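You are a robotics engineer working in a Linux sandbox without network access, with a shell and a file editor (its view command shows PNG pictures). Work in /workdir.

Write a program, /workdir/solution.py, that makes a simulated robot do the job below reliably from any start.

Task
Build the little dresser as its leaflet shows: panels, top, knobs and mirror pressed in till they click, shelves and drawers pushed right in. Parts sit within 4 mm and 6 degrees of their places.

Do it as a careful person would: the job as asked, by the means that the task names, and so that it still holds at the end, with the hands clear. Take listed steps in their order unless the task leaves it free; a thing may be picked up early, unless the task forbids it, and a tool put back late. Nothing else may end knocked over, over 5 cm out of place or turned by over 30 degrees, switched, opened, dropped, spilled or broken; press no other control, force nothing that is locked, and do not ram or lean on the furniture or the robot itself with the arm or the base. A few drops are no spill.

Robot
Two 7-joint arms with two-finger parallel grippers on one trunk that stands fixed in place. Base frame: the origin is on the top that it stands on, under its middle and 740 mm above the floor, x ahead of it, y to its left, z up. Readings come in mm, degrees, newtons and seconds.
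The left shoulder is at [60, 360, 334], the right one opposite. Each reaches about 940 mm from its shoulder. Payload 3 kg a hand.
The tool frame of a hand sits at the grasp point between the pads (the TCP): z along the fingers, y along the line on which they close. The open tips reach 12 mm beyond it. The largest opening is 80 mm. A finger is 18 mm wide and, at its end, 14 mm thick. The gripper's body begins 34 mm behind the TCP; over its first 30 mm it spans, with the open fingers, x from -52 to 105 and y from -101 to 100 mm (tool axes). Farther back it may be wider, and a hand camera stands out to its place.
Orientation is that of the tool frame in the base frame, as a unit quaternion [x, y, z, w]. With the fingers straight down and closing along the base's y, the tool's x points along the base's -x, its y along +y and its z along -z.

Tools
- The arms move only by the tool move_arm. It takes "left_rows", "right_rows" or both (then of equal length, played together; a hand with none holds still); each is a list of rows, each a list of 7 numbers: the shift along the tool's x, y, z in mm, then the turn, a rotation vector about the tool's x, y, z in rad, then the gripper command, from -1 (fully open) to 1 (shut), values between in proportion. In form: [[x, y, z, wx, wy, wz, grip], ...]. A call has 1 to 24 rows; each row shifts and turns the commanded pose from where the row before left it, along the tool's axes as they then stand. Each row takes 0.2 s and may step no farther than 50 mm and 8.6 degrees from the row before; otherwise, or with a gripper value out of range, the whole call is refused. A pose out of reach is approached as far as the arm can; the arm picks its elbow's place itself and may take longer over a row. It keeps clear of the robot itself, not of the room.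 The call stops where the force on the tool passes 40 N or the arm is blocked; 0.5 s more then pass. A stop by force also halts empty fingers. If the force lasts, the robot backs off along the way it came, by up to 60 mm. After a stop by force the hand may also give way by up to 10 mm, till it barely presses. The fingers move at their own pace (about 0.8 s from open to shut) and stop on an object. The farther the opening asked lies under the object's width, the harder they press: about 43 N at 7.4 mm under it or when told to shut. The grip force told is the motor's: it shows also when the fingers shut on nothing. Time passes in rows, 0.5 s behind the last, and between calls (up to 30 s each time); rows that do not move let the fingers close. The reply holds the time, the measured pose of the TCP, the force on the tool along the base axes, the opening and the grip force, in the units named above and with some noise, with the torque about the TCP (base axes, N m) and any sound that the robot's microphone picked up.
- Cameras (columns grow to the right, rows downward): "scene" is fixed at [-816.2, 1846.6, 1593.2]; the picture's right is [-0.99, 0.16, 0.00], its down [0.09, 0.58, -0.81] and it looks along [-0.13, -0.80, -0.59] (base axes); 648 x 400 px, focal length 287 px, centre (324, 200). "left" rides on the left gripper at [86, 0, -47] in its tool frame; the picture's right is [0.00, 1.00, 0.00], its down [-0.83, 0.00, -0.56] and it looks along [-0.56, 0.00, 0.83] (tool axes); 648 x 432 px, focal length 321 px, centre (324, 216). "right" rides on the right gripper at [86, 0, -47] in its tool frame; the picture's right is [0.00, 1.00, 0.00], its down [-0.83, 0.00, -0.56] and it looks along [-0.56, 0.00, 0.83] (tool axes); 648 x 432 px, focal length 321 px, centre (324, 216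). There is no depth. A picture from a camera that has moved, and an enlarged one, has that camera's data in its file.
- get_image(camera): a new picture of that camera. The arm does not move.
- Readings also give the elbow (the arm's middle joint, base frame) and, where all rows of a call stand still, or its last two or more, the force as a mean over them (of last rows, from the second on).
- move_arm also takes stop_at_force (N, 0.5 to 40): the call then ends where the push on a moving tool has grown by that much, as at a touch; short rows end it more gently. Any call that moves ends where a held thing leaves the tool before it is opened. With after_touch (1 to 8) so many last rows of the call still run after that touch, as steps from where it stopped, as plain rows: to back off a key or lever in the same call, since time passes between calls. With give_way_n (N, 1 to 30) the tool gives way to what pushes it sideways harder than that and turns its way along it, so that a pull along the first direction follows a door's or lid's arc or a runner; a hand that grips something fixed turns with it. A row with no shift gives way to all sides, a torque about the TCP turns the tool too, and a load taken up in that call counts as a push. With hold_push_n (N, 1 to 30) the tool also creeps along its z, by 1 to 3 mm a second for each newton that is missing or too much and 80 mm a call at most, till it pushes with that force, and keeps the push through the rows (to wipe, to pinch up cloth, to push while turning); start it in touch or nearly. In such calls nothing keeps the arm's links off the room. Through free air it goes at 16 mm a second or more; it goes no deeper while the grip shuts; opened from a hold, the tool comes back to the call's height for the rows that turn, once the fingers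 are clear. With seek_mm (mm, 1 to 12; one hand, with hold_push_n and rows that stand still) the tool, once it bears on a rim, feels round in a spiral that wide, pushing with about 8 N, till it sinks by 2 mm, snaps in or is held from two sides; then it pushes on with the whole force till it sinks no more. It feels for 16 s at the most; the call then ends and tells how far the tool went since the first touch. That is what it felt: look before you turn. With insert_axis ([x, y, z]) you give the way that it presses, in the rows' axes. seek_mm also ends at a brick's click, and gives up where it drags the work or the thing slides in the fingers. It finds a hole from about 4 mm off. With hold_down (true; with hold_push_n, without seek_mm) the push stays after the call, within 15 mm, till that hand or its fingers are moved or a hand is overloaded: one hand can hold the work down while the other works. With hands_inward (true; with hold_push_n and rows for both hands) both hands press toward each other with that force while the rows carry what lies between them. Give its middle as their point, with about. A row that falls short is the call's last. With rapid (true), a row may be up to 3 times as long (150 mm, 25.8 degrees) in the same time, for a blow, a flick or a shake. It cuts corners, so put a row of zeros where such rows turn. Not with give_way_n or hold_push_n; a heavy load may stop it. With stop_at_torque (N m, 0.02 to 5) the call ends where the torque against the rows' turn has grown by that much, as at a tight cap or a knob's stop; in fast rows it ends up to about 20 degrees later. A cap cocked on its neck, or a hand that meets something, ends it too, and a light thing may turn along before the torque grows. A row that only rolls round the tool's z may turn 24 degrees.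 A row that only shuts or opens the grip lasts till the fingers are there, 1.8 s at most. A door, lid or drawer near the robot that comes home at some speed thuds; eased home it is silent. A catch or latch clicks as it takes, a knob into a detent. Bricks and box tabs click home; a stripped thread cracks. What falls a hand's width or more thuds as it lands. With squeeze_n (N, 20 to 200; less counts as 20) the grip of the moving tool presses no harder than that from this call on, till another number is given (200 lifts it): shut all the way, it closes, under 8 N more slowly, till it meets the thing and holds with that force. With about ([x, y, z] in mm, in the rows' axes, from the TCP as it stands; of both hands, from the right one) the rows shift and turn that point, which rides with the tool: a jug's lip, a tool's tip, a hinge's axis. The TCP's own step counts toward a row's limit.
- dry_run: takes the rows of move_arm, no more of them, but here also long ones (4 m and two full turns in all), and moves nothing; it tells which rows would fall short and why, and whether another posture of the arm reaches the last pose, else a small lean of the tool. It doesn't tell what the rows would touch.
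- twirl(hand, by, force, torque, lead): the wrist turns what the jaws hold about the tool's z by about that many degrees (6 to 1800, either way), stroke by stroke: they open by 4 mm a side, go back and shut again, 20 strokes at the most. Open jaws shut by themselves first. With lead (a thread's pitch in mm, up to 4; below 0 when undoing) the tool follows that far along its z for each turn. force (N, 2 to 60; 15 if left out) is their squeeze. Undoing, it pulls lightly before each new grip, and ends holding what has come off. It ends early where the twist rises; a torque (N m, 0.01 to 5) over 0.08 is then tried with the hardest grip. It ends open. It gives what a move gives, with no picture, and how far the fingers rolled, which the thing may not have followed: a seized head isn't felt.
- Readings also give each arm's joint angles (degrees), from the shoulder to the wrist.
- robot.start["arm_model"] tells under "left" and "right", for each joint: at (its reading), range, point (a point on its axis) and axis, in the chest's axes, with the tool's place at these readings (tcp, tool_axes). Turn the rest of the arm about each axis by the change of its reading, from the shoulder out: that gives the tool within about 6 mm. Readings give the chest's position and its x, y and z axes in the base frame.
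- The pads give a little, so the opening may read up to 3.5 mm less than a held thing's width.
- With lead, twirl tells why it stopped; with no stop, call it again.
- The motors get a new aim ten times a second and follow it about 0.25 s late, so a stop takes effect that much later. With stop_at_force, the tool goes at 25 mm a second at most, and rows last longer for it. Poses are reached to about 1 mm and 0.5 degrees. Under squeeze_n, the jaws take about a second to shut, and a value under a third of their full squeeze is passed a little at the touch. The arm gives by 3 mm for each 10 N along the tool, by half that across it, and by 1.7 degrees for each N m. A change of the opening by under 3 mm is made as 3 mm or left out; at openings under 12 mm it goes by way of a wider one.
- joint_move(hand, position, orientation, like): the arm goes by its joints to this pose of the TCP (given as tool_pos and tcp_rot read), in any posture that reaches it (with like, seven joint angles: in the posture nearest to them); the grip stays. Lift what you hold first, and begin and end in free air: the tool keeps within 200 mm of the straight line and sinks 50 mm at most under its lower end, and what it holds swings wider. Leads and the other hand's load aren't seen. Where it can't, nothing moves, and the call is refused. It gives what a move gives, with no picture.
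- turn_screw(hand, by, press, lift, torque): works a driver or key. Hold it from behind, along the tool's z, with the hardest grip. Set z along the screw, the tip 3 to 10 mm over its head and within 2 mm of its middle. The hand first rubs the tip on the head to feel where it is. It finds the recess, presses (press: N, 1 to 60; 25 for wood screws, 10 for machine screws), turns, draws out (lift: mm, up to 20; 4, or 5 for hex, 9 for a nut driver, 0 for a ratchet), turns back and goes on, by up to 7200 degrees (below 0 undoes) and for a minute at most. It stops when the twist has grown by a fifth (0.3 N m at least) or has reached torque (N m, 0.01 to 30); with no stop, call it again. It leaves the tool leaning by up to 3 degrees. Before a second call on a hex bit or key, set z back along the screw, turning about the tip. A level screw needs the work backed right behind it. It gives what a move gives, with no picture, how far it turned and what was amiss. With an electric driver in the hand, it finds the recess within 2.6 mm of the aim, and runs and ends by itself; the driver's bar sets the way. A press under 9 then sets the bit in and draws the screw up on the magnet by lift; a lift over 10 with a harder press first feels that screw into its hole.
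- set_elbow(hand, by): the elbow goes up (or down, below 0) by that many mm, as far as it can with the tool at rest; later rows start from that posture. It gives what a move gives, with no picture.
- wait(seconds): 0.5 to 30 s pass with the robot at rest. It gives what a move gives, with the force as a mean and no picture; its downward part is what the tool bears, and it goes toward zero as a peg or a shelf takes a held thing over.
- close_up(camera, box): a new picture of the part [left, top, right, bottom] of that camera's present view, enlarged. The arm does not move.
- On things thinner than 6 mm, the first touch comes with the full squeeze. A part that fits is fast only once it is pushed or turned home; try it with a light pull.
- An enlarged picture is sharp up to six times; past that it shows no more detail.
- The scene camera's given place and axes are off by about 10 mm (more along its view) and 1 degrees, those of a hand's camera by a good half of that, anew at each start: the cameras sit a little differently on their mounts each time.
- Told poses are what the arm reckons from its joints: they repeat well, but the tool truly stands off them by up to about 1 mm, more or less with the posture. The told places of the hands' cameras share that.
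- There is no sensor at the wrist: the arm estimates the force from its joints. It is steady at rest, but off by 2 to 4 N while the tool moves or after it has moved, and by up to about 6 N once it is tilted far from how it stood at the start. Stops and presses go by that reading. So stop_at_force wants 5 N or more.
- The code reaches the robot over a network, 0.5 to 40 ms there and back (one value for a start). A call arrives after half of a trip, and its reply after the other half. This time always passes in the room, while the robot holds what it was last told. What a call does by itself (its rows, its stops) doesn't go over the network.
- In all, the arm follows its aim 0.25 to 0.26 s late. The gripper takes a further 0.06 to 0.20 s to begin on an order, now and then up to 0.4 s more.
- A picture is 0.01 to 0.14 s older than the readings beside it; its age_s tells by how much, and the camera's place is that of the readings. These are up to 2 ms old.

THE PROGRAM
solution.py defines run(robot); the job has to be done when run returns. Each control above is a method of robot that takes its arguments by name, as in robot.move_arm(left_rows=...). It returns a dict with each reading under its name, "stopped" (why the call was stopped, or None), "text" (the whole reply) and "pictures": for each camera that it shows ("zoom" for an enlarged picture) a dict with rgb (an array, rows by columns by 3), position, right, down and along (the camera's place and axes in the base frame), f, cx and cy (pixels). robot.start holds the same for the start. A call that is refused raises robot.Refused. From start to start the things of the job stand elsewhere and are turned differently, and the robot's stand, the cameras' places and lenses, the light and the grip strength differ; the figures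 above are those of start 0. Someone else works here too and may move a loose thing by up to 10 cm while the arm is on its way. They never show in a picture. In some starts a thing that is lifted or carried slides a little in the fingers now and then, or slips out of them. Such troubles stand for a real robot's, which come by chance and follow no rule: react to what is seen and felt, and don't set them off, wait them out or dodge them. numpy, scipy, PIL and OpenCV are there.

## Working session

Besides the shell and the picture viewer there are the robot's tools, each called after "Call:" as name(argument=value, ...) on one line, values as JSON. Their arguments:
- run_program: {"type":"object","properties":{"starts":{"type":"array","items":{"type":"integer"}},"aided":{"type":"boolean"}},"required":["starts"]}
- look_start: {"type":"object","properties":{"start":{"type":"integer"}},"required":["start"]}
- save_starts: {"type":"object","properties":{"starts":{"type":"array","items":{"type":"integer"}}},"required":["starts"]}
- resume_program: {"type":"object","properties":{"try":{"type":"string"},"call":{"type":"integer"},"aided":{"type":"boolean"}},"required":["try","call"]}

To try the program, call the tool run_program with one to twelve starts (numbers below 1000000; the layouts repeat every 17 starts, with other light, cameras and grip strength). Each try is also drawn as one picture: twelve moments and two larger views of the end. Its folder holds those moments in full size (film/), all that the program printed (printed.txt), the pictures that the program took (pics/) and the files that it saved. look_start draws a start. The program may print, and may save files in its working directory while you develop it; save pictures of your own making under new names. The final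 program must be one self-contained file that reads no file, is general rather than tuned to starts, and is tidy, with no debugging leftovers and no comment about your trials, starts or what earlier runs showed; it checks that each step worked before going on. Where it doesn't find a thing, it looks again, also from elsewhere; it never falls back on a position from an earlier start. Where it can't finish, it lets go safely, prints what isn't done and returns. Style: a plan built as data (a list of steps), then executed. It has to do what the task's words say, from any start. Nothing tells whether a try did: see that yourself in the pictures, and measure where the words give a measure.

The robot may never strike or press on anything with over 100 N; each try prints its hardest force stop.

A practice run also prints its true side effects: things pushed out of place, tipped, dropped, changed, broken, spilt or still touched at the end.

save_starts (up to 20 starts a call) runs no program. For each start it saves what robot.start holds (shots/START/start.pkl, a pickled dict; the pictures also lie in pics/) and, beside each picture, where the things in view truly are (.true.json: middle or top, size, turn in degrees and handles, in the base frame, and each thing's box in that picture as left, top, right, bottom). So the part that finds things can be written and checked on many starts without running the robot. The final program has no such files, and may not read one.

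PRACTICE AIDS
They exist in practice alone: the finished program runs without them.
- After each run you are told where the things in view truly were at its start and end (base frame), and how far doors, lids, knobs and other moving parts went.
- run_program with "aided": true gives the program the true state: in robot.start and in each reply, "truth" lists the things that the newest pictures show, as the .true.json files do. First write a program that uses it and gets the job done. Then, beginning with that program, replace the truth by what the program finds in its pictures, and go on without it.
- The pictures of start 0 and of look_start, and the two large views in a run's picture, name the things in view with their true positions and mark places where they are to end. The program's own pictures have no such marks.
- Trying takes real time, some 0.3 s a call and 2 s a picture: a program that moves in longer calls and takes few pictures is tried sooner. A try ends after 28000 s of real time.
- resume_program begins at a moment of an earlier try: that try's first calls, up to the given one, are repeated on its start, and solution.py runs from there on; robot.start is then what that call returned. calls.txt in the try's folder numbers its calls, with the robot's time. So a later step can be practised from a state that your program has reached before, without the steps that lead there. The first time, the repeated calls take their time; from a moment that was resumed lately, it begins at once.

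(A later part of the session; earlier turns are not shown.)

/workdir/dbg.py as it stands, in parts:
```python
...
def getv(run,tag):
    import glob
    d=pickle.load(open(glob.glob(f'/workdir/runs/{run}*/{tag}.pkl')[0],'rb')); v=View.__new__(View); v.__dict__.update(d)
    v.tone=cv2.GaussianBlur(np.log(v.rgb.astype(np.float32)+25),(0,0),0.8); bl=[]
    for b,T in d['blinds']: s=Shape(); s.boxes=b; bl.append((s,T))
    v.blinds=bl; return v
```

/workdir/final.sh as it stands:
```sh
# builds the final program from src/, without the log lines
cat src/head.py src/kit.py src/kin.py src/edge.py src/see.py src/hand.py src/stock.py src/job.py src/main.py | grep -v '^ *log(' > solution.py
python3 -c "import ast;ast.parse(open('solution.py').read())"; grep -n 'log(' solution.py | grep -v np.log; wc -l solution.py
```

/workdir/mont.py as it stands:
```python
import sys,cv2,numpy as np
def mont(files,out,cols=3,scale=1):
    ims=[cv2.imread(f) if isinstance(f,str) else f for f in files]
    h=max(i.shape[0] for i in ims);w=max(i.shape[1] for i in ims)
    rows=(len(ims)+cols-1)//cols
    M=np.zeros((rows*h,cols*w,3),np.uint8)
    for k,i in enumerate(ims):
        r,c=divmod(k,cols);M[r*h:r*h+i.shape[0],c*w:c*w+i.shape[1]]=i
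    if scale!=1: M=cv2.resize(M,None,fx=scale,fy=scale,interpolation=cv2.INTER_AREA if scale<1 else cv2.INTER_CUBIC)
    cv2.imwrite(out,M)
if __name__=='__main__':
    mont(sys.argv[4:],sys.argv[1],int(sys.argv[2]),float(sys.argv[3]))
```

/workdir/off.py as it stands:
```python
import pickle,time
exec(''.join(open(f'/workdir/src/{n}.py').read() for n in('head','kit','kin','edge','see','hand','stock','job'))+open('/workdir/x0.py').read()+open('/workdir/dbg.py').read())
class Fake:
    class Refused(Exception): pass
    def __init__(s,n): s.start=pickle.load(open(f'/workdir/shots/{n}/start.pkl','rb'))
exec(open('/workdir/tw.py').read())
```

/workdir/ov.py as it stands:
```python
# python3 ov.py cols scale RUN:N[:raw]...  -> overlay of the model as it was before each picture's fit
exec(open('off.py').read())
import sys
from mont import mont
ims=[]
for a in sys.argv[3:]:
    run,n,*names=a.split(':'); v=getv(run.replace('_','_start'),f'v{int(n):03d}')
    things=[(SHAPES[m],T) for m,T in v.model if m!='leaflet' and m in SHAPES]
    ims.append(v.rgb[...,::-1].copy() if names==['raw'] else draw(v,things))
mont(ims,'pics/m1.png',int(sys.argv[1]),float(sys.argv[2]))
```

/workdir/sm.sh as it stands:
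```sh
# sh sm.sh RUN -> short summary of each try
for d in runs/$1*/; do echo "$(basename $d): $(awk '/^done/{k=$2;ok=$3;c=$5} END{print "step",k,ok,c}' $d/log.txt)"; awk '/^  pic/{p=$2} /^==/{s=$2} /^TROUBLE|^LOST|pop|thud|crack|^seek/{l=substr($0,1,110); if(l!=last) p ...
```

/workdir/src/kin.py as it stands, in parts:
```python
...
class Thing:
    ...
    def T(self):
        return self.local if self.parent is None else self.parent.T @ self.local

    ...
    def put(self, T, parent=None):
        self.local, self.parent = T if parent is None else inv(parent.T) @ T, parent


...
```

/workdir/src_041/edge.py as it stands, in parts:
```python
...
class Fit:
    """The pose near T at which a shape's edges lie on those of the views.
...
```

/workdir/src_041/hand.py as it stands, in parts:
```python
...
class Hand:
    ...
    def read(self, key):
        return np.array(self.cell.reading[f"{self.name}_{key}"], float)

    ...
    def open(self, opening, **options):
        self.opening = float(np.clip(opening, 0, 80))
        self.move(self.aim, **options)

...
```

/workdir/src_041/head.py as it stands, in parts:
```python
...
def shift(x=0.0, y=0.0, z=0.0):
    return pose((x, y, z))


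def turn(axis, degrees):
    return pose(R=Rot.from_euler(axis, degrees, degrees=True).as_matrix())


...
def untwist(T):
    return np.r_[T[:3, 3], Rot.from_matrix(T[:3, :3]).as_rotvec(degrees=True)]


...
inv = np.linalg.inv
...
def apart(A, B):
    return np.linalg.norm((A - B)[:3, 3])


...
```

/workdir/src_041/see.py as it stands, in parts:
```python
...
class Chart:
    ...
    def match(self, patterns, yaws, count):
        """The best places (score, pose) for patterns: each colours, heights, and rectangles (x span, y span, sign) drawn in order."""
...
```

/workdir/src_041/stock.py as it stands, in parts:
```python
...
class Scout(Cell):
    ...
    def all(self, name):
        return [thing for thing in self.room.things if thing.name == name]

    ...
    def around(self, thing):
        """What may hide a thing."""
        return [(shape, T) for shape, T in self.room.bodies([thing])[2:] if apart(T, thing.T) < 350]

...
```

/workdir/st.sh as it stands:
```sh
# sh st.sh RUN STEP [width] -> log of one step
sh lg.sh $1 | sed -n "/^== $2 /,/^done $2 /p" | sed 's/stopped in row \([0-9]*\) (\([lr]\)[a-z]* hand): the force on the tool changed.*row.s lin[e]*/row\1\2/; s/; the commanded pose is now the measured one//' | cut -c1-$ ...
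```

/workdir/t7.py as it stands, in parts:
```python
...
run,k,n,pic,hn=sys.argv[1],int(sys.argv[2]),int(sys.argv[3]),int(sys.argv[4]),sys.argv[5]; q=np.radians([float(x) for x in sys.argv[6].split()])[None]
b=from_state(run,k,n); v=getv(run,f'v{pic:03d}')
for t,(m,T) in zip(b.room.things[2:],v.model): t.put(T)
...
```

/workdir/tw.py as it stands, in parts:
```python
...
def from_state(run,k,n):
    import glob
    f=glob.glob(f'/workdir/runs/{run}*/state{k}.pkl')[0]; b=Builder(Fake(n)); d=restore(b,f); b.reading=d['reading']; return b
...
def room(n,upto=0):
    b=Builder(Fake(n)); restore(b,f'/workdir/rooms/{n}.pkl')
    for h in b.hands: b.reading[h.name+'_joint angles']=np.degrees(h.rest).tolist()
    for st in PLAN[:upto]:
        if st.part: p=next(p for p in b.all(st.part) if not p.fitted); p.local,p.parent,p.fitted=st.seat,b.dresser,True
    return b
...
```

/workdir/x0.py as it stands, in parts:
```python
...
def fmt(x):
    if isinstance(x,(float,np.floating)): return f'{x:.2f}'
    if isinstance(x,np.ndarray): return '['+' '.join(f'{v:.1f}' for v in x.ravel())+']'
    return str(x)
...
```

Call:
run_program(starts=[39,40,41,42,43,44,45,46,47])

```text
start 39: the program ran to its end; ended at 1486 s after 1257 calls; force stops 0; side effects: none; picture: runs/043_start39/film.png
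truly, at the start (base frame, mm): dresser plinth middle [319.0, 146.0, 9.0], turned -29.0 degrees; slide-in shelf middle [460.0, 395.0, 49.0], turned 29.0 degrees; slide-in shelf middle [480.0, 359.0, 49.0], turned 29.0 degrees; little drawer middle [262.0, -20.0, 19.0], turned 178.0 degrees; little drawer middle [423.0, 1.0, 19.0], turned -176.0 degrees; back panel middle [401.0, 503.0, 80.0], turned 29.0 degrees; side panel middle [421.0, 467.0, 80.0], turned -61.0 degrees; side panel middle [440.0, 431.0, 80.0], turned -61.0 degrees; dresser top middle [233.0, 455.0, 14.0], turned 167.0 degrees; drawer knob middle [379.0, -187.0, 8.0], turned 53.0 degrees; drawer knob middle [422.0, -98.0, 8.0], turned 4.0 degrees; drawer knob middle [480.0, -130.0, 20.0], turned -90.0 degrees; round mirror middle [499.0, 323.0, 57.0], turned 29.0 degrees; dresser leaflet middle [622.0, 15.0, 133.0], turned -88.0 degrees; dish divider middle [265.0, 595.0, 35.0], turned -180.0 degrees; dish divider middle [265.0, 635.0, 35.0], turned -180.0 degrees
truly, at the end (base frame, mm): dresser plinth middle [356.0, 139.0, 9.0], turned 90.0 degrees; little drawer middle [364.0, 139.0, 121.0], turned 90.0 degrees; little drawer middle [364.0, 138.0, 37.0], turned 90.0 degrees; little drawer middle [364.0, 139.0, 79.0], turned 90.0 degrees; back panel middle [312.0, 139.0, 79.0], turned 90.0 degrees; side panel middle [359.0, 198.0, 79.0], turned 90.0 degrees; side panel middle [359.0, 80.0, 79.0], turned -90.0 degrees; dresser top middle [356.0, 139.0, 154.0], turned 90.0 degrees; drawer knob middle [412.0, 139.0, 79.0], turned -90.0 degrees; drawer knob middle [412.0, 139.0, 121.0], turned -90.0 degrees; drawer knob middle [412.0, 138.0, 37.0], turned -90.0 degrees; round mirror middle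 [332.0, 139.0, 206.0], turned -90.0 degrees
press the right side in: the plinth is not where it was
push drawer 1 in: no grip gets the drawer to its place

start 40: the program ran to its end; ended at 1091 s after 929 calls; force stops 0; side effects: none; picture: runs/043_start40/film.png
truly, at the start (base frame, mm): dresser plinth middle [295.0, 139.0, 9.0], turned -120.0 degrees; slide-in shelf middle [495.0, 375.0, 49.0], turned -1.0 degrees; slide-in shelf middle [494.0, 334.0, 49.0], turned -1.0 degrees; little drawer middle [425.0, -14.0, 19.0], turned -180.0 degrees; little drawer middle [256.0, -163.0, 19.0], turned 174.0 degrees; back panel middle [497.0, 498.0, 80.0], turned -1.0 degrees; side panel middle [497.0, 457.0, 80.0], turned -91.0 degrees; side panel middle [496.0, 416.0, 80.0], turned -91.0 degrees; dresser top middle [265.0, 412.0, 14.0], turned 26.0 degrees; round mirror middle [494.0, 293.0, 57.0], turned -1.0 degrees; dresser leaflet middle [626.0, 31.0, 133.0], turned -90.0 degrees; panel block middle [495.0, 396.0, 10.0], turned -91.0 degrees; knob block middle [421.0, -137.0, 9.0], turned -126.0 degrees; dish divider middle [265.0, 595.0, 35.0], turned -180.0 degrees; dish divider middle [265.0, 635.0, 35.0], turned -180.0 degrees; dish divider middle [265.0, 675.0, 35.0], turned -180.0 degrees
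truly, at the end (base frame, mm): dresser plinth middle [393.0, 139.0, 9.0], turned 90.0 degrees; slide-in shelf middle [396.0, 139.0, 100.0], turned -90.0 degrees; slide-in shelf middle [395.0, 139.0, 58.0], turned -90.0 degrees; little drawer middle [400.0, 139.0, 37.0], turned 90.0 degrees; back panel middle [349.0, 139.0, 79.0], turned 90.0 degrees; side panel middle [396.0, 198.0, 79.0], turned 90.0 degrees; side panel middle [396.0, 80.0, 79.0], turned 90.0 degrees; dresser top middle [393.0, 139.0, 154.0], turned 90.0 degrees; round mirror middle [369.0, 139.0, 206.0], turned -91.0 degrees

start 41: the program ran to its end; ended at 1092 s after 951 calls; force stops 0; side effects: none; picture: runs/043_start41/film.png
truly, at the start (base frame, mm): dresser plinth middle [238.0, 113.0, 9.0], turned 44.0 degrees; slide-in shelf middle [441.0, 237.0, 49.0], turned -3.0 degrees; slide-in shelf middle [439.0, 196.0, 49.0], turned -3.0 degrees; little drawer middle [420.0, -116.0, 19.0], turned -178.0 degrees; little drawer middle [228.0, -253.0, 19.0], turned 167.0 degrees; back panel middle [447.0, 360.0, 80.0], turned -3.0 degrees; side panel middle [445.0, 319.0, 80.0], turned -93.0 degrees; side panel middle [443.0, 278.0, 80.0], turned -93.0 degrees; dresser top middle [233.0, 328.0, 14.0], turned -71.0 degrees; round mirror middle [438.0, 155.0, 57.0], turned -3.0 degrees; dresser leaflet middle [646.0, -77.0, 133.0], turned -91.0 degrees; panel block middle [442.0, 257.0, 10.0], turned -93.0 degrees; knob block middle [446.0, -243.0, 9.0], turned -92.0 degrees; dish divider middle [265.0, 495.0, 35.0], turned -180.0 degrees; dish divider middle [265.0, 535.0, 35.0], turned -180.0 degrees; dish divider middle [265.0, 575.0, 35.0], turned -180.0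 degrees
truly, at the end (base frame, mm): dresser plinth middle [374.0, 41.0, 9.0], turned 76.0 degrees; slide-in shelf middle [377.0, 40.0, 58.0], turned -104.0 degrees; slide-in shelf middle [377.0, 40.0, 100.0], turned 76.0 degrees; little drawer middle [382.0, 39.0, 121.0], turned 76.0 degrees; little drawer middle [382.0, 40.0, 79.0], turned 76.0 degrees; little drawer middle [382.0, 39.0, 37.0], turned 76.0 degrees; back panel middle [332.0, 51.0, 79.0], turned -104.0 degrees; side panel middle [391.0, 97.0, 79.0], turned -104.0 degrees; side panel middle [363.0, -17.0, 79.0], turned 76.0 degrees; dresser top middle [374.0, 41.0, 154.0], turned 76.0 degrees; drawer knob middle [428.0, 27.0, 37.0], turned -104.0 degrees; drawer knob middle [429.0, 28.0, 79.0], turned -104.0 degrees; drawer knob middle [428.0, 28.0, 121.0], turned -104.0 degrees; round mirror middle [351.0, 47.0, 206.0], turned -104.0 degrees

start 42: the program ran to its end; ended at 1229 s after 1049 calls; force stops 0; side effects: none; picture: runs/043_start42/film.png
truly, at the start (base frame, mm): dresser plinth middle [373.0, 94.0, 9.0], turned 28.0 degrees; slide-in shelf middle [465.0, 300.0, 49.0], turned 15.0 degrees; slide-in shelf middle [476.0, 260.0, 49.0], turned 15.0 degrees; little drawer middle [264.0, -89.0, 19.0], turned 149.0 degrees; little drawer middle [436.0, -121.0, 19.0], turned 177.0 degrees; little drawer middle [229.0, -240.0, 19.0], turned -157.0 degrees; back panel middle [434.0, 419.0, 80.0], turned 15.0 degrees; side panel middle [445.0, 379.0, 80.0], turned -75.0 degrees; side panel middle [455.0, 340.0, 80.0], turned -75.0 degrees; dresser top middle [262.0, 284.0, 14.0], turned -22.0 degrees; drawer knob middle [475.0, -296.0, 8.0], turned 108.0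 degrees; round mirror middle [486.0, 221.0, 57.0], turned 15.0 degrees; dresser leaflet middle [628.0, -66.0, 133.0], turned -89.0 degrees; panel block middle [460.0, 320.0, 10.0], turned -75.0 degrees; knob block middle [430.0, -230.0, 9.0], turned -90.0 degrees; dish divider middle [265.0, 495.0, 35.0], turned -180.0 degrees
truly, at the end (base frame, mm): dresser plinth middle [373.0, 79.0, 9.0], turned 90.0 degrees; slide-in shelf middle [375.0, 79.0, 58.0], turned -90.0 degrees; little drawer middle [380.0, 80.0, 121.0], turned 90.0 degrees; little drawer middle [380.0, 80.0, 79.0], turned 90.0 degrees; little drawer middle [380.0, 80.0, 37.0], turned 90.0 degrees; back panel middle [329.0, 79.0, 79.0], turned 90.0 degrees; side panel middle [375.0, 138.0, 79.0], turned 90.0 degrees; side panel middle [376.0, 20.0, 79.0], turned -90.0 degrees; dresser top middle [373.0, 79.0, 154.0], turned 90.0 degrees; drawer knob middle [428.0, 80.0, 37.0], turned 90.0 degrees; drawer knob middle [428.0, 80.0, 79.0], turned -90.0 degrees; drawer knob middle [428.0, 80.0, 121.0], turned -90.0 degrees; round mirror middle [349.0, 79.0, 206.0], turned -90.0 degrees

start 43: the program ran to its end; ended at 1221 s after 1057 calls; force stops 0; side effects: none; picture: runs/043_start43/film.png
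truly, at the start (base frame, mm): dresser plinth middle [247.0, 50.0, 9.0], turned -59.0 degrees; slide-in shelf middle [490.0, 270.0, 49.0], turned 6.0 degrees; slide-in shelf middle [494.0, 230.0, 49.0], turned 6.0 degrees; little drawer middle [263.0, -112.0, 19.0], turned 166.0 degrees; little drawer middle [415.0, -60.0, 19.0], turned 176.0 degrees; little drawer middle [238.0, -267.0, 19.0], turned 175.0 degrees; back panel middle [478.0, 393.0, 80.0], turned 6.0 degrees; side panel middle [482.0, 352.0, 80.0], turned -84.0 degrees; side panel middle [486.0, 311.0, 80.0], turned -84.0 degrees; dresser top middle [305.0, 320.0, 14.0], turned -27.0 degrees; round mirror middle [498.0, 189.0, 57.0], turned 6.0 degrees; dresser leaflet middle [627.0, -95.0, 133.0], turned -88.0 degrees; panel block middle [488.0, 291.0, 10.0], turned -84.0 degrees; knob block middle [427.0, -244.0, 9.0], turned -88.0 degrees; dish divider middle [265.0, 495.0, 35.0], turned -180.0 degrees; dish divider middle [265.0, 535.0, 35.0], turned -180.0 degrees
truly, at the end (base frame, mm): dresser plinth middle [340.0, 99.0, 9.0], turned 90.0 degrees; back panel middle [296.0, 99.0, 79.0], turned 90.0 degrees; side panel middle [344.0, 40.0, 79.0], turned -89.0 degrees; dresser top middle [340.0, 99.0, 154.0], turned 90.0 degrees; round mirror middle [316.0, 99.0, 206.0], turned -90.0 degrees
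press the top on: the top is not between the fingers
press the top on: the top is not where it was
press knob 2 in: no grip gets the knob to its place

start 44: the program ran to its end; ended at 1259 s after 1075 calls; force stops 0; side effects: none; picture: runs/043_start44/film.png
truly, at the start (base frame, mm): dresser plinth middle [393.0, 31.0, 9.0], turned -24.0 degrees; slide-in shelf middle [493.0, 295.0, 49.0], turned -6.0 degrees; slide-in shelf middle [488.0, 254.0, 49.0], turned -6.0 degrees; little drawer middle [411.0, -113.0, 19.0], turned -179.0 degrees; little drawer middle [199.0, -208.0, 19.0], turned 149.0 degrees; back panel middle [506.0, 417.0, 80.0], turned -6.0 degrees; side panel middle [502.0, 377.0, 80.0], turned -96.0 degrees; side panel middle [497.0, 336.0, 80.0], turned -96.0 degrees; dresser top middle [305.0, 214.0, 14.0], turned 17.0 degrees; round mirror middle [484.0, 214.0, 57.0], turned -6.0 degrees; dresser leaflet middle [623.0, -62.0, 133.0], turned -92.0 degrees; panel block middle [495.0, 316.0, 10.0], turned -96.0 degrees; knob block middle [420.0, -212.0, 9.0], turned -86.0 degrees; white corner tray middle [469.0, -440.0, 15.0], turned -90.0 degrees; dish divider middle [265.0, 495.0, 35.0], turned -180.0 degrees; dish divider middle [265.0, 535.0, 35.0], turned -180.0 degrees
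truly, at the end (base frame, mm): dresser plinth middle [421.0, 60.0, 9.0], turned -90.0 degrees; little drawer middle [413.0, 61.0, 121.0], turned -90.0 degrees; little drawer middle [413.0, 61.0, 79.0], turned -90.0 degrees; little drawer middle [412.0, 61.0, 37.0], turned -90.0 degrees; back panel middle [465.0, 61.0, 79.0], turned -90.0 degrees; side panel middle [417.0, 119.0, 79.0], turned 91.0 degrees; side panel middle [418.0, 1.0, 79.0], turned 90.0 degrees; dresser top middle [421.0, 60.0, 154.0], turned -90.0 degrees; drawer knob middle [365.0, 61.0, 79.0], turned -90.0 degrees; drawer knob middle [364.0, 61.0, 37.0], turned 90.0 degrees; drawer knob middle [365.0, 61.0, 121.0], turned 90.0 degrees; round mirror middle [445.0, 60.0, 206.0], turned -90.0 degrees
push drawer 2 in: the drawer is not where it was
press the mirror in: no grip gets the mirror to its place

start 45: the program ran to its end; ended at 1226 s after 1055 calls; force stops 0; side effects: none; picture: runs/043_start45/film.png
truly, at the start (base frame, mm): dresser plinth middle [425.0, 92.0, 9.0], turned 173.0 degrees; slide-in shelf middle [492.0, 293.0, 49.0], turned 10.0 degrees; slide-in shelf middle [499.0, 253.0, 49.0], turned 10.0 degrees; little drawer middle [166.0, 7.0, 19.0], turned -178.0 degrees; little drawer middle [441.0, -81.0, 19.0], turned 173.0 degrees; little drawer middle [184.0, -165.0, 19.0], turned -152.0 degrees; back panel middle [470.0, 414.0, 80.0], turned 10.0 degrees; side panel middle [477.0, 374.0, 80.0], turned -80.0 degrees; side panel middle [484.0, 334.0, 80.0], turned -80.0 degrees; dresser top middle [209.0, 195.0, 14.0], turned -72.0 degrees; drawer knob middle [388.0, -298.0, 8.0], turned -7.0 degrees; drawer knob middle [423.0, -196.0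, 8.0], turned 106.0 degrees; drawer knob middle [455.0, -269.0, 8.0], turned 76.0 degrees; round mirror middle [506.0, 213.0, 57.0], turned 10.0 degrees; dresser leaflet middle [644.0, -65.0, 133.0], turned -90.0 degrees; knob block middle [430.0, -230.0, 9.0], turned -90.0 degrees
truly, at the end (base frame, mm): dresser plinth middle [417.0, 80.0, 9.0], turned 89.0 degrees; little drawer middle [425.0, 81.0, 121.0], turned 89.0 degrees; little drawer middle [425.0, 81.0, 37.0], turned 89.0 degrees; little drawer middle [425.0, 80.0, 79.0], turned 89.0 degrees; back panel middle [373.0, 81.0, 79.0], turned -91.0 degrees; side panel middle [421.0, 139.0, 79.0], turned 89.0 degrees; side panel middle [419.0, 21.0, 79.0], turned 89.0 degrees; dresser top middle [417.0, 80.0, 154.0], turned 89.0 degrees; drawer knob middle [472.0, 80.0, 37.0], turned -91.0 degrees; drawer knob middle [472.0, 80.0, 79.0], turned -91.0 degrees; round mirror middle [393.0, 81.0, 206.0], turned -91.0 degrees
press knob 2 in: the knob is not between the fingers
press knob 2 in: the knob is not where it was

start 46: the program ran to its end; ended at 1229 s after 1043 calls; force stops 0; side effects: none; picture: runs/043_start46/film.png
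truly, at the start (base frame, mm): dresser plinth middle [308.0, 28.0, 9.0], turned -176.0 degrees; slide-in shelf middle [561.0, 278.0, 49.0], turned 10.0 degrees; slide-in shelf middle [568.0, 238.0, 49.0], turned 10.0 degrees; little drawer middle [265.0, -123.0, 19.0], turned 177.0 degrees; little drawer middle [444.0, -106.0, 19.0], turned 180.0 degrees; little drawer middle [220.0, -247.0, 19.0], turned -165.0 degrees; back panel middle [541.0, 400.0, 80.0], turned 10.0 degrees; side panel middle [548.0, 359.0, 80.0], turned -80.0 degrees; side panel middle [555.0, 319.0, 80.0], turned -80.0 degrees; dresser top middle [290.0, 281.0, 14.0], turned 31.0 degrees; round mirror middle [575.0, 198.0, 57.0], turned 10.0 degrees; dresser leaflet middle [631.0, -103.0, 133.0], turned -89.0 degrees; panel block middle [558.0, 299.0, 10.0], turned -80.0 degrees; knob block middle [424.0, -223.0, 9.0], turned -87.0 degrees; dish divider middle [265.0, 495.0, 35.0], turned -180.0 degrees; dish divider middle [265.0, 535.0, 35.0], turned -180.0 degrees
truly, at the end (base frame, mm): dresser plinth middle [354.0, 100.0, 9.0], turned 90.0 degrees; slide-in shelf middle [357.0, 100.0, 58.0], turned 90.0 degrees; little drawer middle [363.0, 101.0, 37.0], turned 90.0 degrees; little drawer middle [362.0, 100.0, 79.0], turned 90.0 degrees; little drawer middle [362.0, 101.0, 121.0], turned 90.0 degrees; back panel middle [310.0, 100.0, 79.0], turned -90.0 degrees; side panel middle [357.0, 159.0, 79.0], turned 90.0 degrees; side panel middle [357.0, 41.0, 79.0], turned 90.0 degrees; dresser top middle [354.0, 100.0, 154.0], turned 90.0 degrees; drawer knob middle [411.0, 101.0, 37.0], turned -90.0 degrees; drawer knob middle [410.0, 101.0, 79.0], turned -90.0 degrees; round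 mirror middle [330.0, 100.0, 206.0], turned 90.0 degrees
press knob 3 in: the knob is not where it was

start 47: the program ran to its end; ended at 1323 s after 1121 calls; force stops 0; side effects: none; picture: runs/043_start47/film.png
truly, at the start (base frame, mm): dresser plinth middle [427.0, 76.0, 9.0], turned -165.0 degrees; slide-in shelf middle [403.0, 280.0, 49.0], turned -14.0 degrees; slide-in shelf middle [394.0, 240.0, 49.0], turned -14.0 degrees; little drawer middle [250.0, -77.0, 19.0], turned 153.0 degrees; little drawer middle [421.0, -67.0, 19.0], turned 173.0 degrees; little drawer middle [181.0, -214.0, 19.0], turned -179.0 degrees; back panel middle [432.0, 399.0, 80.0], turned -14.0 degrees; side panel middle [423.0, 359.0, 80.0], turned -104.0 degrees; side panel middle [413.0, 319.0, 80.0], turned -104.0 degrees; dresser top middle [164.0, 99.0, 14.0], turned 44.0 degrees; round mirror middle [384.0, 200.0, 57.0], turned -14.0 degrees; dresser leaflet middle [644.0, -65.0, 133.0], turned -90.0 degrees; panel block middle [408.0, 299.0, 10.0], turned -104.0 degrees; knob block middle [423.0, -221.0, 9.0], turned -88.0 degrees; dish divider middle [265.0, 495.0, 35.0], turned -180.0 degrees; dish divider middle [265.0, 535.0, 35.0], turned -180.0 degrees
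truly, at the end (base frame, mm): dresser plinth middle [400.0, 40.0, 9.0], turned -15.0 degrees; little drawer middle [399.0, 32.0, 37.0], turned -15.0 degrees; little drawer middle [399.0, 32.0, 79.0], turned -15.0 degrees; little drawer middle [399.0, 32.0, 121.0], turned -15.0 degrees; side panel middle [342.0, 53.0, 79.0], turned 165.0 degrees; dresser top middle [400.0, 40.0, 154.0], turned -15.0 degrees; drawer knob middle [386.0, -14.0, 121.0], turned 165.0 degrees; drawer knob middle [386.0, -14.0, 79.0], turned 165.0 degrees; drawer knob middle [386.0, -14.0, 37.0], turned -15.0 degrees; round mirror middle [406.0, 63.0, 206.0], turned -15.0 degrees
press the mirror in: no grip gets the mirror to its place
```

```bash
cd /workdir && sh sm.sh 043 8 | cut -c1-100; rm -rf src_041; cp -r src src_043
```

```text
043_start39: step 18 True 1485.60
    3 #38 seek 1.14 stopped in row 2 (left hand): it sank and bears again, or is held from two sides
    3 #39 TROUBLE the plinth is not where it was
    9 #88 TROUBLE no grip gets the drawer to its place
043_start40: step 18 True 1090.60
043_start41: step 18 True 1092.00
043_start42: step 18 True 1228.90
    3 #38 seek -1.46 stopped in row 2 (left hand): it sank and bears again, or is held from two side
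    12 #94 seek 0.56 stopped in row 2 (left hand): it sank and bears again, or is held from two side
043_start43: step 18 True 1220.70
    4 #38 TROUBLE the top is not between the fingers
    4 #39 TROUBLE the top is not where it was
    12 #96 seek 0.83 stopped in row 2 (left hand): it sank and bears again, or is held from two side
    13 #96 TROUBLE no grip gets the knob to its place
043_start44: step 18 True 1259.00
    10 #67 TROUBLE the drawer is not where it was
    17 #114 TROUBLE no grip gets the mirror to its place
043_start45: step 18 True 1226.20
    13 #94 TROUBLE the knob is not between the fingers
    13 #95 TROUBLE the knob is not where it was
    14 #113 seek 0.88 stopped in row 2 (right hand): it sank and bears again, or is held from two si
043_start46: step 18 True 1229.00
    14 #102 TROUBLE the knob is not where it was
043_start47: step 18 True 1323.40
    17 #115 TROUBLE no grip gets the mirror to its place
```

View /workdir/runs/043_start41/film.png

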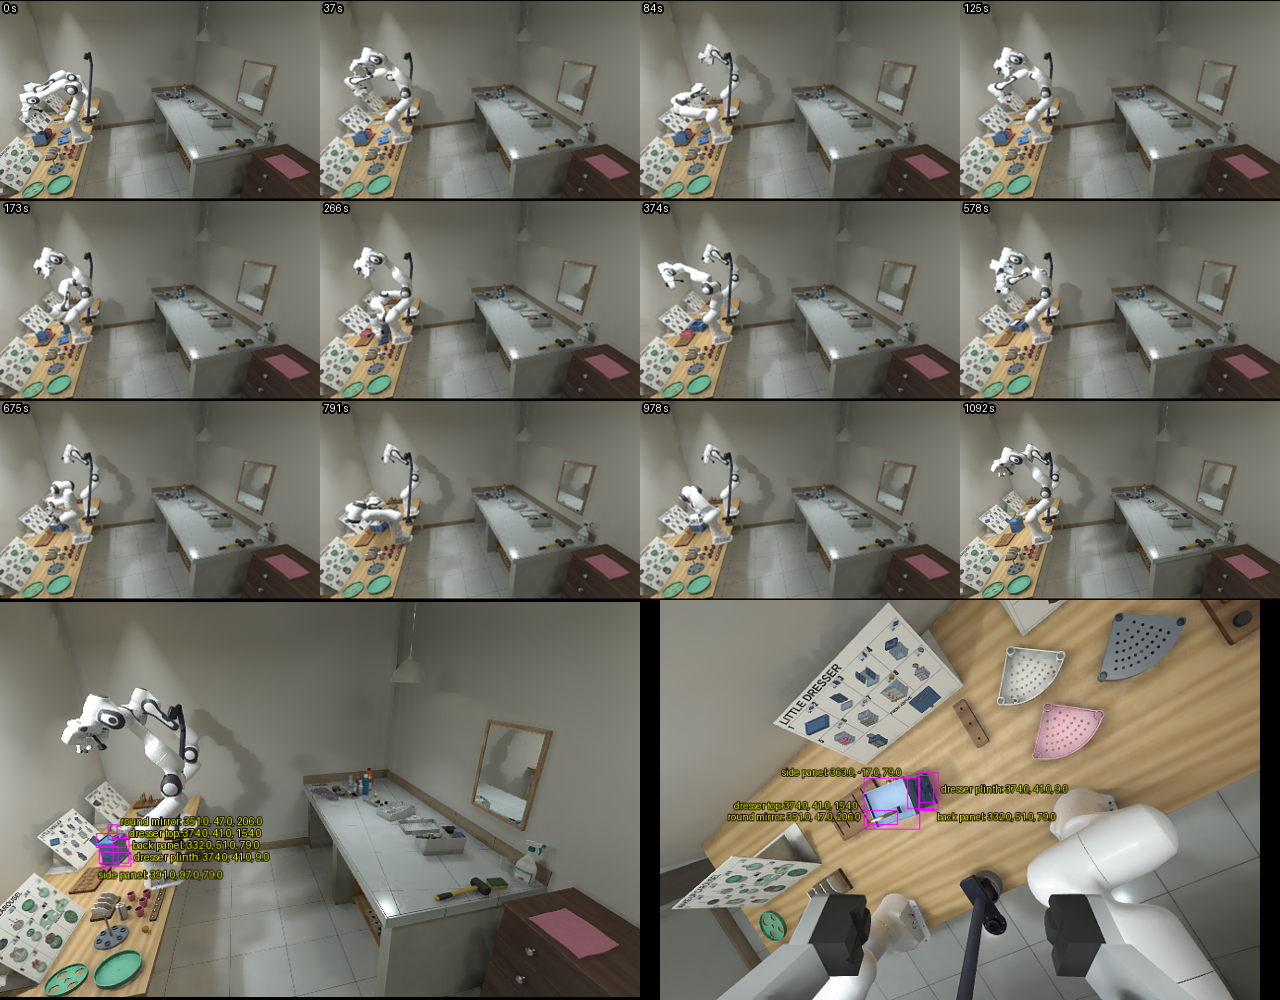

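```bash
cd /workdir && sh final.sh && sh st.sh 043_start39 3 150 | head -40
```

```text
2075 solution.py
== 3 press the right side in
carry side left 7.22 [0.0 0.0 116.0 -0.0 -150.0 -0.0] False
  REFUSED joint_move it found no way there; nothing moved {'hand': 'right', 'position': [241.49, -360.06, 799.41], 'orientation': [0.06, 0.97, 0.02, 0
#34 measure panel block 0.82 [0.2 0.3 0.2 0.0 0.0 0.2]
adjust side 0.85 [-0.1 0.1 -0.0 0.0 0.0 -0.0]
grip side left 4.50 [-0.1 0.3 0.1 -0.1 0.1 0.2]
#35 measure plinth 0.78 [-0.0 0.6 -0.1 0.1 -0.1 -0.3]
#36 in hand side 0.78 [0.1 -0.1 -0.4 -0.1 0.2 -0.2]
#37 in hand side 0.83 [0.5 0.0 0.7 -0.1 -2.0 -0.1]
measure plinth 0.80 [-0.1 0.0 -0.3 0.0 -0.0 0.0]
  STOP 242.80 row4l 8 [54.4 1.8 -6.6 148.2 -40.2 49.6 -39.3] [370.4 115.0 143.6 -136.9 -80.8 -38.5] [-2.2 0.6 0.5]
entered 10.31 [-2.2 0.6 0.5]
in 10.31 []
#38 in hand side 0.82 [-0.3 0.0 0.6 0.0 0.1 -0.1]
measure plinth 0.81 [1.6 1.4 -0.2 -0.0 0.0 1.6]
  STOP 252.40 row4l 8 [53.6 1.9 -6.2 148.1 -39.8 49.9 -38.7] [372.1 118.0 143.6 -135.8 -82.3 -38.3] [-0.7 1.9 1.4]
entered 9.91 [-0.7 1.9 1.4]
  STOP 260.10 stopped in row 2 (left hand): it sank and bears again, or is held from two sides None [52.9 4.3 -5.7 146.6 -39.4 50.1 -38.4] [375.6 116.
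  TEXT 260.10 ['the left tool went since the first touch: [3.2, -1.5, -8.7]']
seek 1.14 stopped in row 2 (left hand): it sank and bears again, or is held from two sides
  press 7.14 2.60
  press 7.04 8.50
  press 7.04 11.70
  press 6.94 18.10
  press 6.84 20.40
  press 6.74 26.50
  press 6.64 29.70
  press 6.54 35.40
in 0.84 []
#39 measure plinth 0.00 [0.0 0.0 0.0 0.0 0.0 0.0]
measure plinth 0.00 [0.0 0.0 0.0 0.0 0.0 0.0]
TROUBLE the plinth is not where it was
#40 in hand side 0.84 [0.2 0.0 -0.9 -0.0 -0.1 -0.1]
#44 again plinth [315.1 160.8 0.0] 4 0.81 565.41 [323.0 149.1 0.2 0.1 -0.0 -26.3]
carry side left 3.55 [0.5 0.0 115.6 -0.5 -148.1 0.4] False
  REFUSED joint_move it found no way there; nothing moved {'hand': 'right', 'position': [241.5, -359.99, 799.42], 'orientation': [0.65, 0.72, 0.16, 0.
#45 measure plinth 0.77 [-0.2 0.1 -0.2 0.0 0.0 0.1]
#46 in hand side 0.78 [0.4 -0.1 -0.2 0.1 0.7 0.2]
#47 in hand side 0.81 [-0.8 0.0 -0.5 -0.0 0.5 -0.0]
measure plinth 0.74 [0.0 0.2 -0.3 0.1 -0.1 -0.0]
```

Call:
run_program(starts=[48,49])

```text
start 48: the program ran to its end; ended at 1280 s after 1106 calls; force stops 0; side effects: none; picture: runs/044_start48/film.png
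truly, at the start (base frame, mm): dresser plinth middle [397.0, 52.0, 9.0], turned 29.0 degrees; slide-in shelf middle [412.0, 264.0, 49.0], turned 0.0 degrees; slide-in shelf middle [413.0, 223.0, 49.0], turned 0.0 degrees; little drawer middle [214.0, -20.0, 19.0], turned -168.0 degrees; little drawer middle [436.0, -129.0, 19.0], turned -169.0 degrees; little drawer middle [262.0, -182.0, 19.0], turned 176.0 degrees; back panel middle [411.0, 387.0, 80.0], turned 0.0 degrees; side panel middle [412.0, 346.0, 80.0], turned -90.0 degrees; side panel middle [412.0, 305.0, 80.0], turned -90.0 degrees; dresser top middle [128.0, 184.0, 14.0], turned -25.0 degrees; drawer knob middle [487.0, -214.0, 8.0], turned 93.0 degrees; drawer knob middle [522.0, -315.0, 8.0], turned -98.0 degrees; round mirror middle [413.0, 182.0, 57.0], turned 0.0 degrees; dresser leaflet middle [640.0, -5.0, 133.0], turned -89.0 degrees; panel block middle [412.0, 285.0, 10.0], turned -90.0 degrees; knob block middle [444.0, -241.0, 9.0], turned -101.0 degrees
truly, at the end (base frame, mm): dresser plinth middle [450.0, 18.0, 9.0], turned 106.0 degrees; little drawer middle [459.0, 20.0, 121.0], turned 106.0 degrees; back panel middle [408.0, 6.0, 79.0], turned 106.0 degrees; side panel middle [437.0, 75.0, 79.0], turned -74.0 degrees; side panel middle [469.0, -38.0, 79.0], turned 105.0 degrees; dresser top middle [450.0, 18.0, 154.0], turned 105.0 degrees; round mirror middle [427.0, 11.0, 206.0], turned -75.0 degrees
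press the top on: the plinth is not where it was
push drawer 3 in: the right arm does not get there
The dresser is built.

start 49: the program ran to its end; ended at 1246 s after 1025 calls; force stops 0; side effects: none; picture: runs/044_start49/film.png
truly, at the start (base frame, mm): dresser plinth middle [283.0, 78.0, 9.0], turned -69.0 degrees; slide-in shelf middle [555.0, 281.0, 49.0], turned 16.0 degrees; slide-in shelf middle [566.0, 241.0, 49.0], turned 16.0 degrees; little drawer middle [190.0, -70.0, 19.0], turned -176.0 degrees; little drawer middle [383.0, -80.0, 19.0], turned -171.0 degrees; little drawer middle [240.0, -213.0, 19.0], turned -173.0 degrees; back panel middle [522.0, 399.0, 80.0], turned 16.0 degrees; side panel middle [533.0, 359.0, 80.0], turned -74.0 degrees; side panel middle [544.0, 320.0, 80.0], turned -74.0 degrees; dresser top middle [336.0, 258.0, 14.0], turned 11.0 degrees; round mirror middle [577.0, 202.0, 57.0], turned 16.0 degrees; dresser leaflet middle [624.0, -64.0, 133.0], turned -89.0 degrees; panel block middle [550.0, 300.0, 10.0], turned -74.0 degrees; knob block middle [420.0, -227.0, 9.0], turned -94.0 degrees; white corner tray middle [469.0, -440.0, 15.0], turned -90.0 degrees; dish divider middle [265.0, 495.0, 35.0], turned -180.0 degrees
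truly, at the end (base frame, mm): dresser plinth middle [353.0, 119.0, 9.0], turned 89.0 degrees; slide-in shelf middle [356.0, 119.0, 58.0], turned -90.0 degrees; slide-in shelf middle [355.0, 120.0, 100.0], turned 90.0 degrees; little drawer middle [361.0, 119.0, 121.0], turned 89.0 degrees; little drawer middle [360.0, 119.0, 79.0], turned 90.0 degrees; little drawer middle [360.0, 119.0, 37.0], turned 89.0 degrees; back panel middle [309.0, 120.0, 79.0], turned 90.0 degrees; side panel middle [355.0, 60.0, 79.0], turned 89.0 degrees; side panel middle [356.0, 178.0, 79.0], turned 90.0 degrees; dresser top middle [353.0, 119.0, 154.0], turned 90.0 degrees; drawer knob middle [408.0, 119.0, 79.0], turned -90.0 degrees; drawer knob middle [408.0, 118.0, 37.0], turned -91.0 degrees; round mirror middle [329.0, 120.0, 206.0], turned 89.0 degrees
press the left side in: the plinth is not where it was
push drawer 1 in: the drawer is not where it was
The dresser is built.
```

```bash
cd /workdir && cp solution.py final_044.py; python3 ov.py 2 1 043_39:37 043_39:39; grep -h "^in hand \(side\|back\)" runs/04[13]*/log.txt | awk '{print $9}' | sort -n | tr '\n' ' '
```

```text
-2.0 -1.6 -0.9 -0.9 -0.7 -0.6 -0.5 -0.4 -0.4 -0.4 -0.4 -0.3 -0.3 -0.3 -0.3 -0.3 -0.3 -0.2 -0.2 -0.2 -0.2 -0.2 -0.2 -0.2 -0.2 -0.2 -0.2 -0.2 -0.2 -0.2 -0.2 -0.2 -0.1 -0.1 -0.1 -0.1 -0.1 -0.1 -0.1 -0.1 -0.1 -0.1 -0.1 -0.1 -0.1 -0.1 -0.1 -0.0 -0.0 -0.0 -0.0 -0.0 -0.0 -0.0 -0.0 -0.0 -0.0 -0.0 0.0 0.0 0.0 0.0 0.0 0.0 0.0 0.0 0.0 0.0 0.1 0.1 0.1 0.1 0.1 0.1 0.1 0.1 0.1 0.1 0.1 0.1 0.1 0.1 0.1 0.1 0.1 0.1 0.1 0.2 0.2 0.2 0.2 0.2 0.2 0.2 0.3 0.3 0.3 0.3 0.3 0.3 0.4 0.5 0.5 0.5 0.7 0.7 0.9 0.9 1.3 1.4 
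```

View /workdir/pics/m1.png

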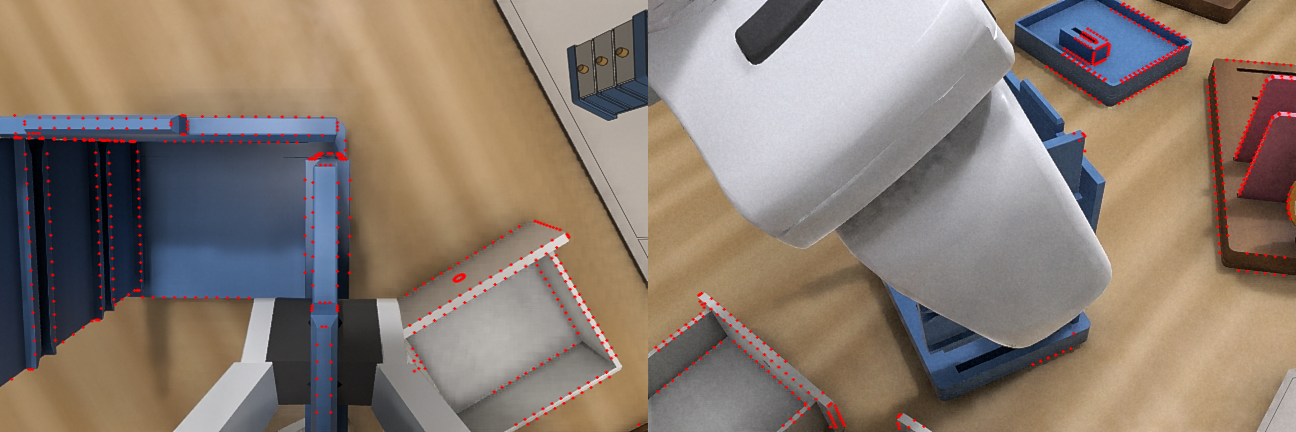

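```bash
cd /workdir && cat > t8.py <<'E'
exec(open('off.py').read())
import sys,glob,re
for d in sorted(sum((glob.glob(f'runs/{r}*/') for r in sys.argv[1].split(',')),[])):
    run=d.split('/')[1]; n=int(run.split('start')[1])%17; b=None; pic=0; out=[]
    for l in open(d+'log.txt'):
        if l.startswith('  pic'): pic=int(l.split()[1])
        if l.startswith('carry'): hn=l.split()[2]
        m=re.match(r'in hand (\w+) (\S+) \[(.*)\]',l)
        if m and m[1] in sys.argv[2].split(',') and np.abs([float(x) for x in m[3].split()]).max()>float(sys.argv[3]):
            b=b or from_state(run,1,n); v=getv(run,f'v{pic:03d}'); h=b.hands[hn=='right']; T=v.told@inv(h.camera)
            for t,(_,P) in zip(b.room.things[2:],v.model): t.put(P)
            part=min(b.all(m[1]),key=lambda t:apart(t.T@shift(*t.shape.middle),T)); loc=inv(T)@part.T; s=''
            for slide,swing in ((0.4,0.3),(1.5,1.5),(6,4)):
                f=Fit(part.shape,part.T,[v],(slide,0.3,slide,0.4,swing,0.4),b.around(part),inv(loc)@turn('y',-61)); u=untwist(inv(T)@f.T@inv(loc))
                s+=f' | {f.weight:.3f} {fmt(u[[0,2,4]])}'
            print(run,pic,m[1],s)
E
timeout 550 python3 t8.py 038,041,043 back,side,shelf 0.85
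```

```text
038_start18 29 back  | 0.675 [-0.3 0.0 -0.0] | 0.685 [-0.6 0.5 0.1] | 0.705 [-1.3 -0.4 -1.0]
038_start18 32 back  | 0.397 [0.1 -0.0 0.0] | 0.648 [0.2 -1.7 3.8] | 0.671 [0.2 -0.9 5.0]
038_start18 37 back  | 0.479 [0.1 -0.0 0.1] | 0.671 [-0.4 -0.6 2.9] | 0.679 [-0.4 -0.2 3.2]
038_start18 38 back  | 0.436 [0.1 -0.0 0.0] | 0.546 [0.9 -0.5 1.9] | 0.606 [0.5 -0.0 3.8]
038_start18 39 back  | 0.490 [0.2 -0.0 0.1] | 0.585 [0.8 -0.1 1.5] | 0.625 [0.8 -0.2 2.5]
038_start18 44 back  | 0.494 [0.1 -0.0 0.0] | 0.591 [0.6 -0.2 1.4] | 0.620 [0.3 -0.1 2.9]
038_start18 45 back  | 0.558 [0.1 -0.0 0.0] | 0.598 [0.5 -0.2 1.1] | 0.612 [0.6 -0.2 2.3]
038_start18 50 back  | 0.467 [0.0 -0.0 0.0] | 0.507 [1.4 -0.4 0.6] | 0.582 [0.8 -0.1 5.4]
038_start18 74 shelf  | 0.704 [-0.1 -0.2 0.0] | 0.730 [0.1 -0.9 -0.4] | 0.737 [0.5 -1.8 -0.7]
038_start20 29 back  | 0.638 [0.0 -0.1 0.1] | 0.671 [0.1 -2.0 -1.2] | 0.673 [0.2 -2.2 -1.3]
038_start20 30 back  | 0.651 [0.1 -0.1 0.1] | 0.721 [1.3 -0.8 0.5] | 0.722 [1.4 -0.9 0.5]
038_start21 43 side  | 0.612 [-0.5 -0.2 -0.1] | 0.624 [-1.0 0.3 0.1] | 0.631 [-1.4 0.8 0.3]
038_start22 50 shelf  | 0.545 [0.1 -0.0 0.1] | 0.561 [1.0 0.0 2.1] | 0.556 [1.2 -2.3 -0.1]
038_start22 51 shelf  | 0.530 [-0.0 -0.0 -0.0] | 0.582 [-0.6 -0.8 -1.9] | 0.587 [0.1 -2.4 -2.2]
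038_start24 60 shelf  | 0.687 [-0.3 -0.2 0.0] | 0.697 [0.1 -0.4 -0.7] | 0.721 [0.6 -1.3 -0.9]
038_start27 29 back  | 0.638 [-0.0 0.0 -0.0] | 0.661 [-1.6 -0.2 -0.8] | 0.705 [1.7 -3.9 -0.6]
038_start30 29 back  | 0.673 [-0.4 -0.1 0.0] | 0.676 [-0.7 -0.4 -0.9] | 0.678 [-0.8 -0.4 -1.0]
038_start30 30 back  | 0.629 [0.2 -0.0 0.0] | 0.657 [0.3 0.5 1.2] | 0.656 [0.2 0.6 1.2]
038_start30 50 shelf  | 0.567 [0.3 0.2 -0.1] | 0.604 [0.6 -0.3 -0.3] | 0.636 [2.3 -3.1 -1.1]
038_start30 54 shelf  | 0.602 [-0.2 -0.2 -0.0] | 0.616 [0.0 -0.7 -0.2] | 0.646 [1.8 -3.2 -1.3]
041_start31 36 side  | 0.715 [0.0 0.0 -0.1] | 0.704 [0.4 0.4 -0.6] | 0.722 [1.2 -1.6 -0.5]
041_start31 49 shelf  | 0.633 [-0.2 -0.3 0.0] | 0.656 [0.3 -1.1 -0.3] | 0.690 [1.5 -2.9 -1.0]
041_start32 50 shelf  | 0.447 [0.0 -0.0 0.1] | 0.471 [0.2 -0.4 0.2] | 0.574 [1.8 -3.6 -0.1]
041_start32 56 shelf  | 0.604 [0.0 -0.0 -0.0] | 0.609 [0.2 -0.2 -0.1] | 0.637 [2.8 -2.8 -1.3]
041_start33 34 side  | 0.576 [-0.1 0.0 0.1] | 0.618 [1.1 -0.8 -1.5] | 0.632 [2.3 -2.2 -1.8]
041_start33 38 side  | 0.636 [0.2 0.0 -0.0] | 0.646 [0.8 -0.9 -0.4] | 0.645 [0.8 -1.0 -0.5]
041_start33 39 side  | 0.602 [0.0 -0.0 -0.1] | 0.603 [0.0 -0.1 -0.1] | 0.602 [0.1 -0.1 -0.1]
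041_start34 28 back  | 0.558 [-0.4 0.1 0.1] | 0.627 [-1.1 -0.3 -0.7] | 0.628 [-1.2 -0.4 -0.8]
041_start34 29 back  | 0.605 [0.1 0.0 -0.0] | 0.634 [0.6 0.8 0.9] | 0.636 [0.5 0.8 0.9]
041_start35 49 shelf  | 0.614 [-0.3 -0.3 -0.1] | 0.633 [-0.1 -0.9 -0.3] | 0.620 [0.5 -1.3 -0.8]
041_start35 54 shelf  | 0.606 [0.0 -0.0 0.1] | 0.595 [-0.5 -0.6 -0.9] | 0.600 [-0.3 -1.4 -1.4]
041_start37 33 side  | 0.592 [0.0 0.1 0.1] | 0.599 [-1.0 0.5 -0.1] | 0.612 [-1.5 1.5 1.4]
043_start39 32 side  | 0.664 [-0.1 -0.2 -0.0] | 0.660 [0.2 -0.7 -0.9] | 0.661 [0.5 -1.0 -1.0]
043_start39 37 side  | 0.655 [-0.2 -0.0 -0.0] | 0.712 [0.5 0.7 -2.0] | 0.715 [2.3 -2.3 -1.9]
043_start39 40 side  | 0.698 [-0.2 -0.2 -0.1] | 0.713 [0.2 -0.9 -0.1] | 0.711 [0.5 -1.2 -0.2]
043_start39 63 shelf  | 0.578 [0.0 -0.0 0.1] | 0.604 [-1.0 -0.9 1.3] | 0.682 [-1.9 -1.9 2.4]
043_start39 67 shelf  | 0.692 [0.0 -0.0 0.0] | 0.724 [0.8 -0.1 1.0] | 0.724 [-0.0 0.6 2.8]
043_start40 36 side  | 0.678 [-0.2 -0.3 0.1] | 0.700 [0.2 -0.9 0.0] | 0.697 [0.3 -1.0 0.0]
043_start40 53 shelf  | 0.469 [-0.0 -0.0 -0.0] | 0.504 [0.5 -1.0 -0.2] | 0.524 [1.2 -2.2 -0.3]
043_start42 36 side  | 0.617 [-0.1 -0.3 0.3] | 0.635 [-0.3 0.9 -0.2] | 0.635 [-1.6 1.9 1.2]
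043_start42 37 side  | 0.545 [0.0 0.2 -0.1] | 0.593 [-0.7 0.7 1.3] | 0.601 [-1.2 1.4 1.6]
043_start44 28 back  | 0.657 [-0.3 0.0 -0.0] | 0.660 [-0.7 -0.0 -0.9] | 0.661 [-0.1 0.1 -0.2]
043_start45 28 back  | 0.649 [-0.4 -0.3 0.1] | 0.627 [0.8 -0.5 1.2] | 0.654 [0.2 -2.1 -0.5]
043_start45 32 side  | 0.679 [-0.6 -0.3 0.1] | 0.689 [-0.9 -0.0 0.3] | 0.689 [-1.0 0.0 0.4]
043_start47 28 back  | 0.619 [-0.5 -0.1 0.2] | 0.629 [-1.4 -0.1 -0.5] | 0.630 [-1.5 -0.0 -0.6]
043_start47 29 back  | 0.582 [0.0 -0.0 0.1] | 0.642 [1.1 -0.2 0.7] | 0.643 [1.1 -0.2 0.7]
043_start47 32 side  | 0.631 [0.1 0.0 -0.1] | 0.651 [0.7 -1.2 -0.4] | 0.650 [1.1 -1.6 -0.6]
043_start47 49 shelf  | 0.485 [-0.3 -0.3 0.1] | 0.549 [-0.2 -1.2 -0.5] | 0.579 [0.9 -3.0 -1.2]
043_start47 50 shelf  | 0.542 [-0.0 0.0 0.0] | 0.567 [-1.0 -0.1 -1.0] | 0.573 [-1.1 -1.2 -2.6]
```

```bash
cd /workdir && python3 ov.py 2 1 041_32:50 043_47:49 041_32:50:raw 043_39:63:raw
```

```text
(no output)
```

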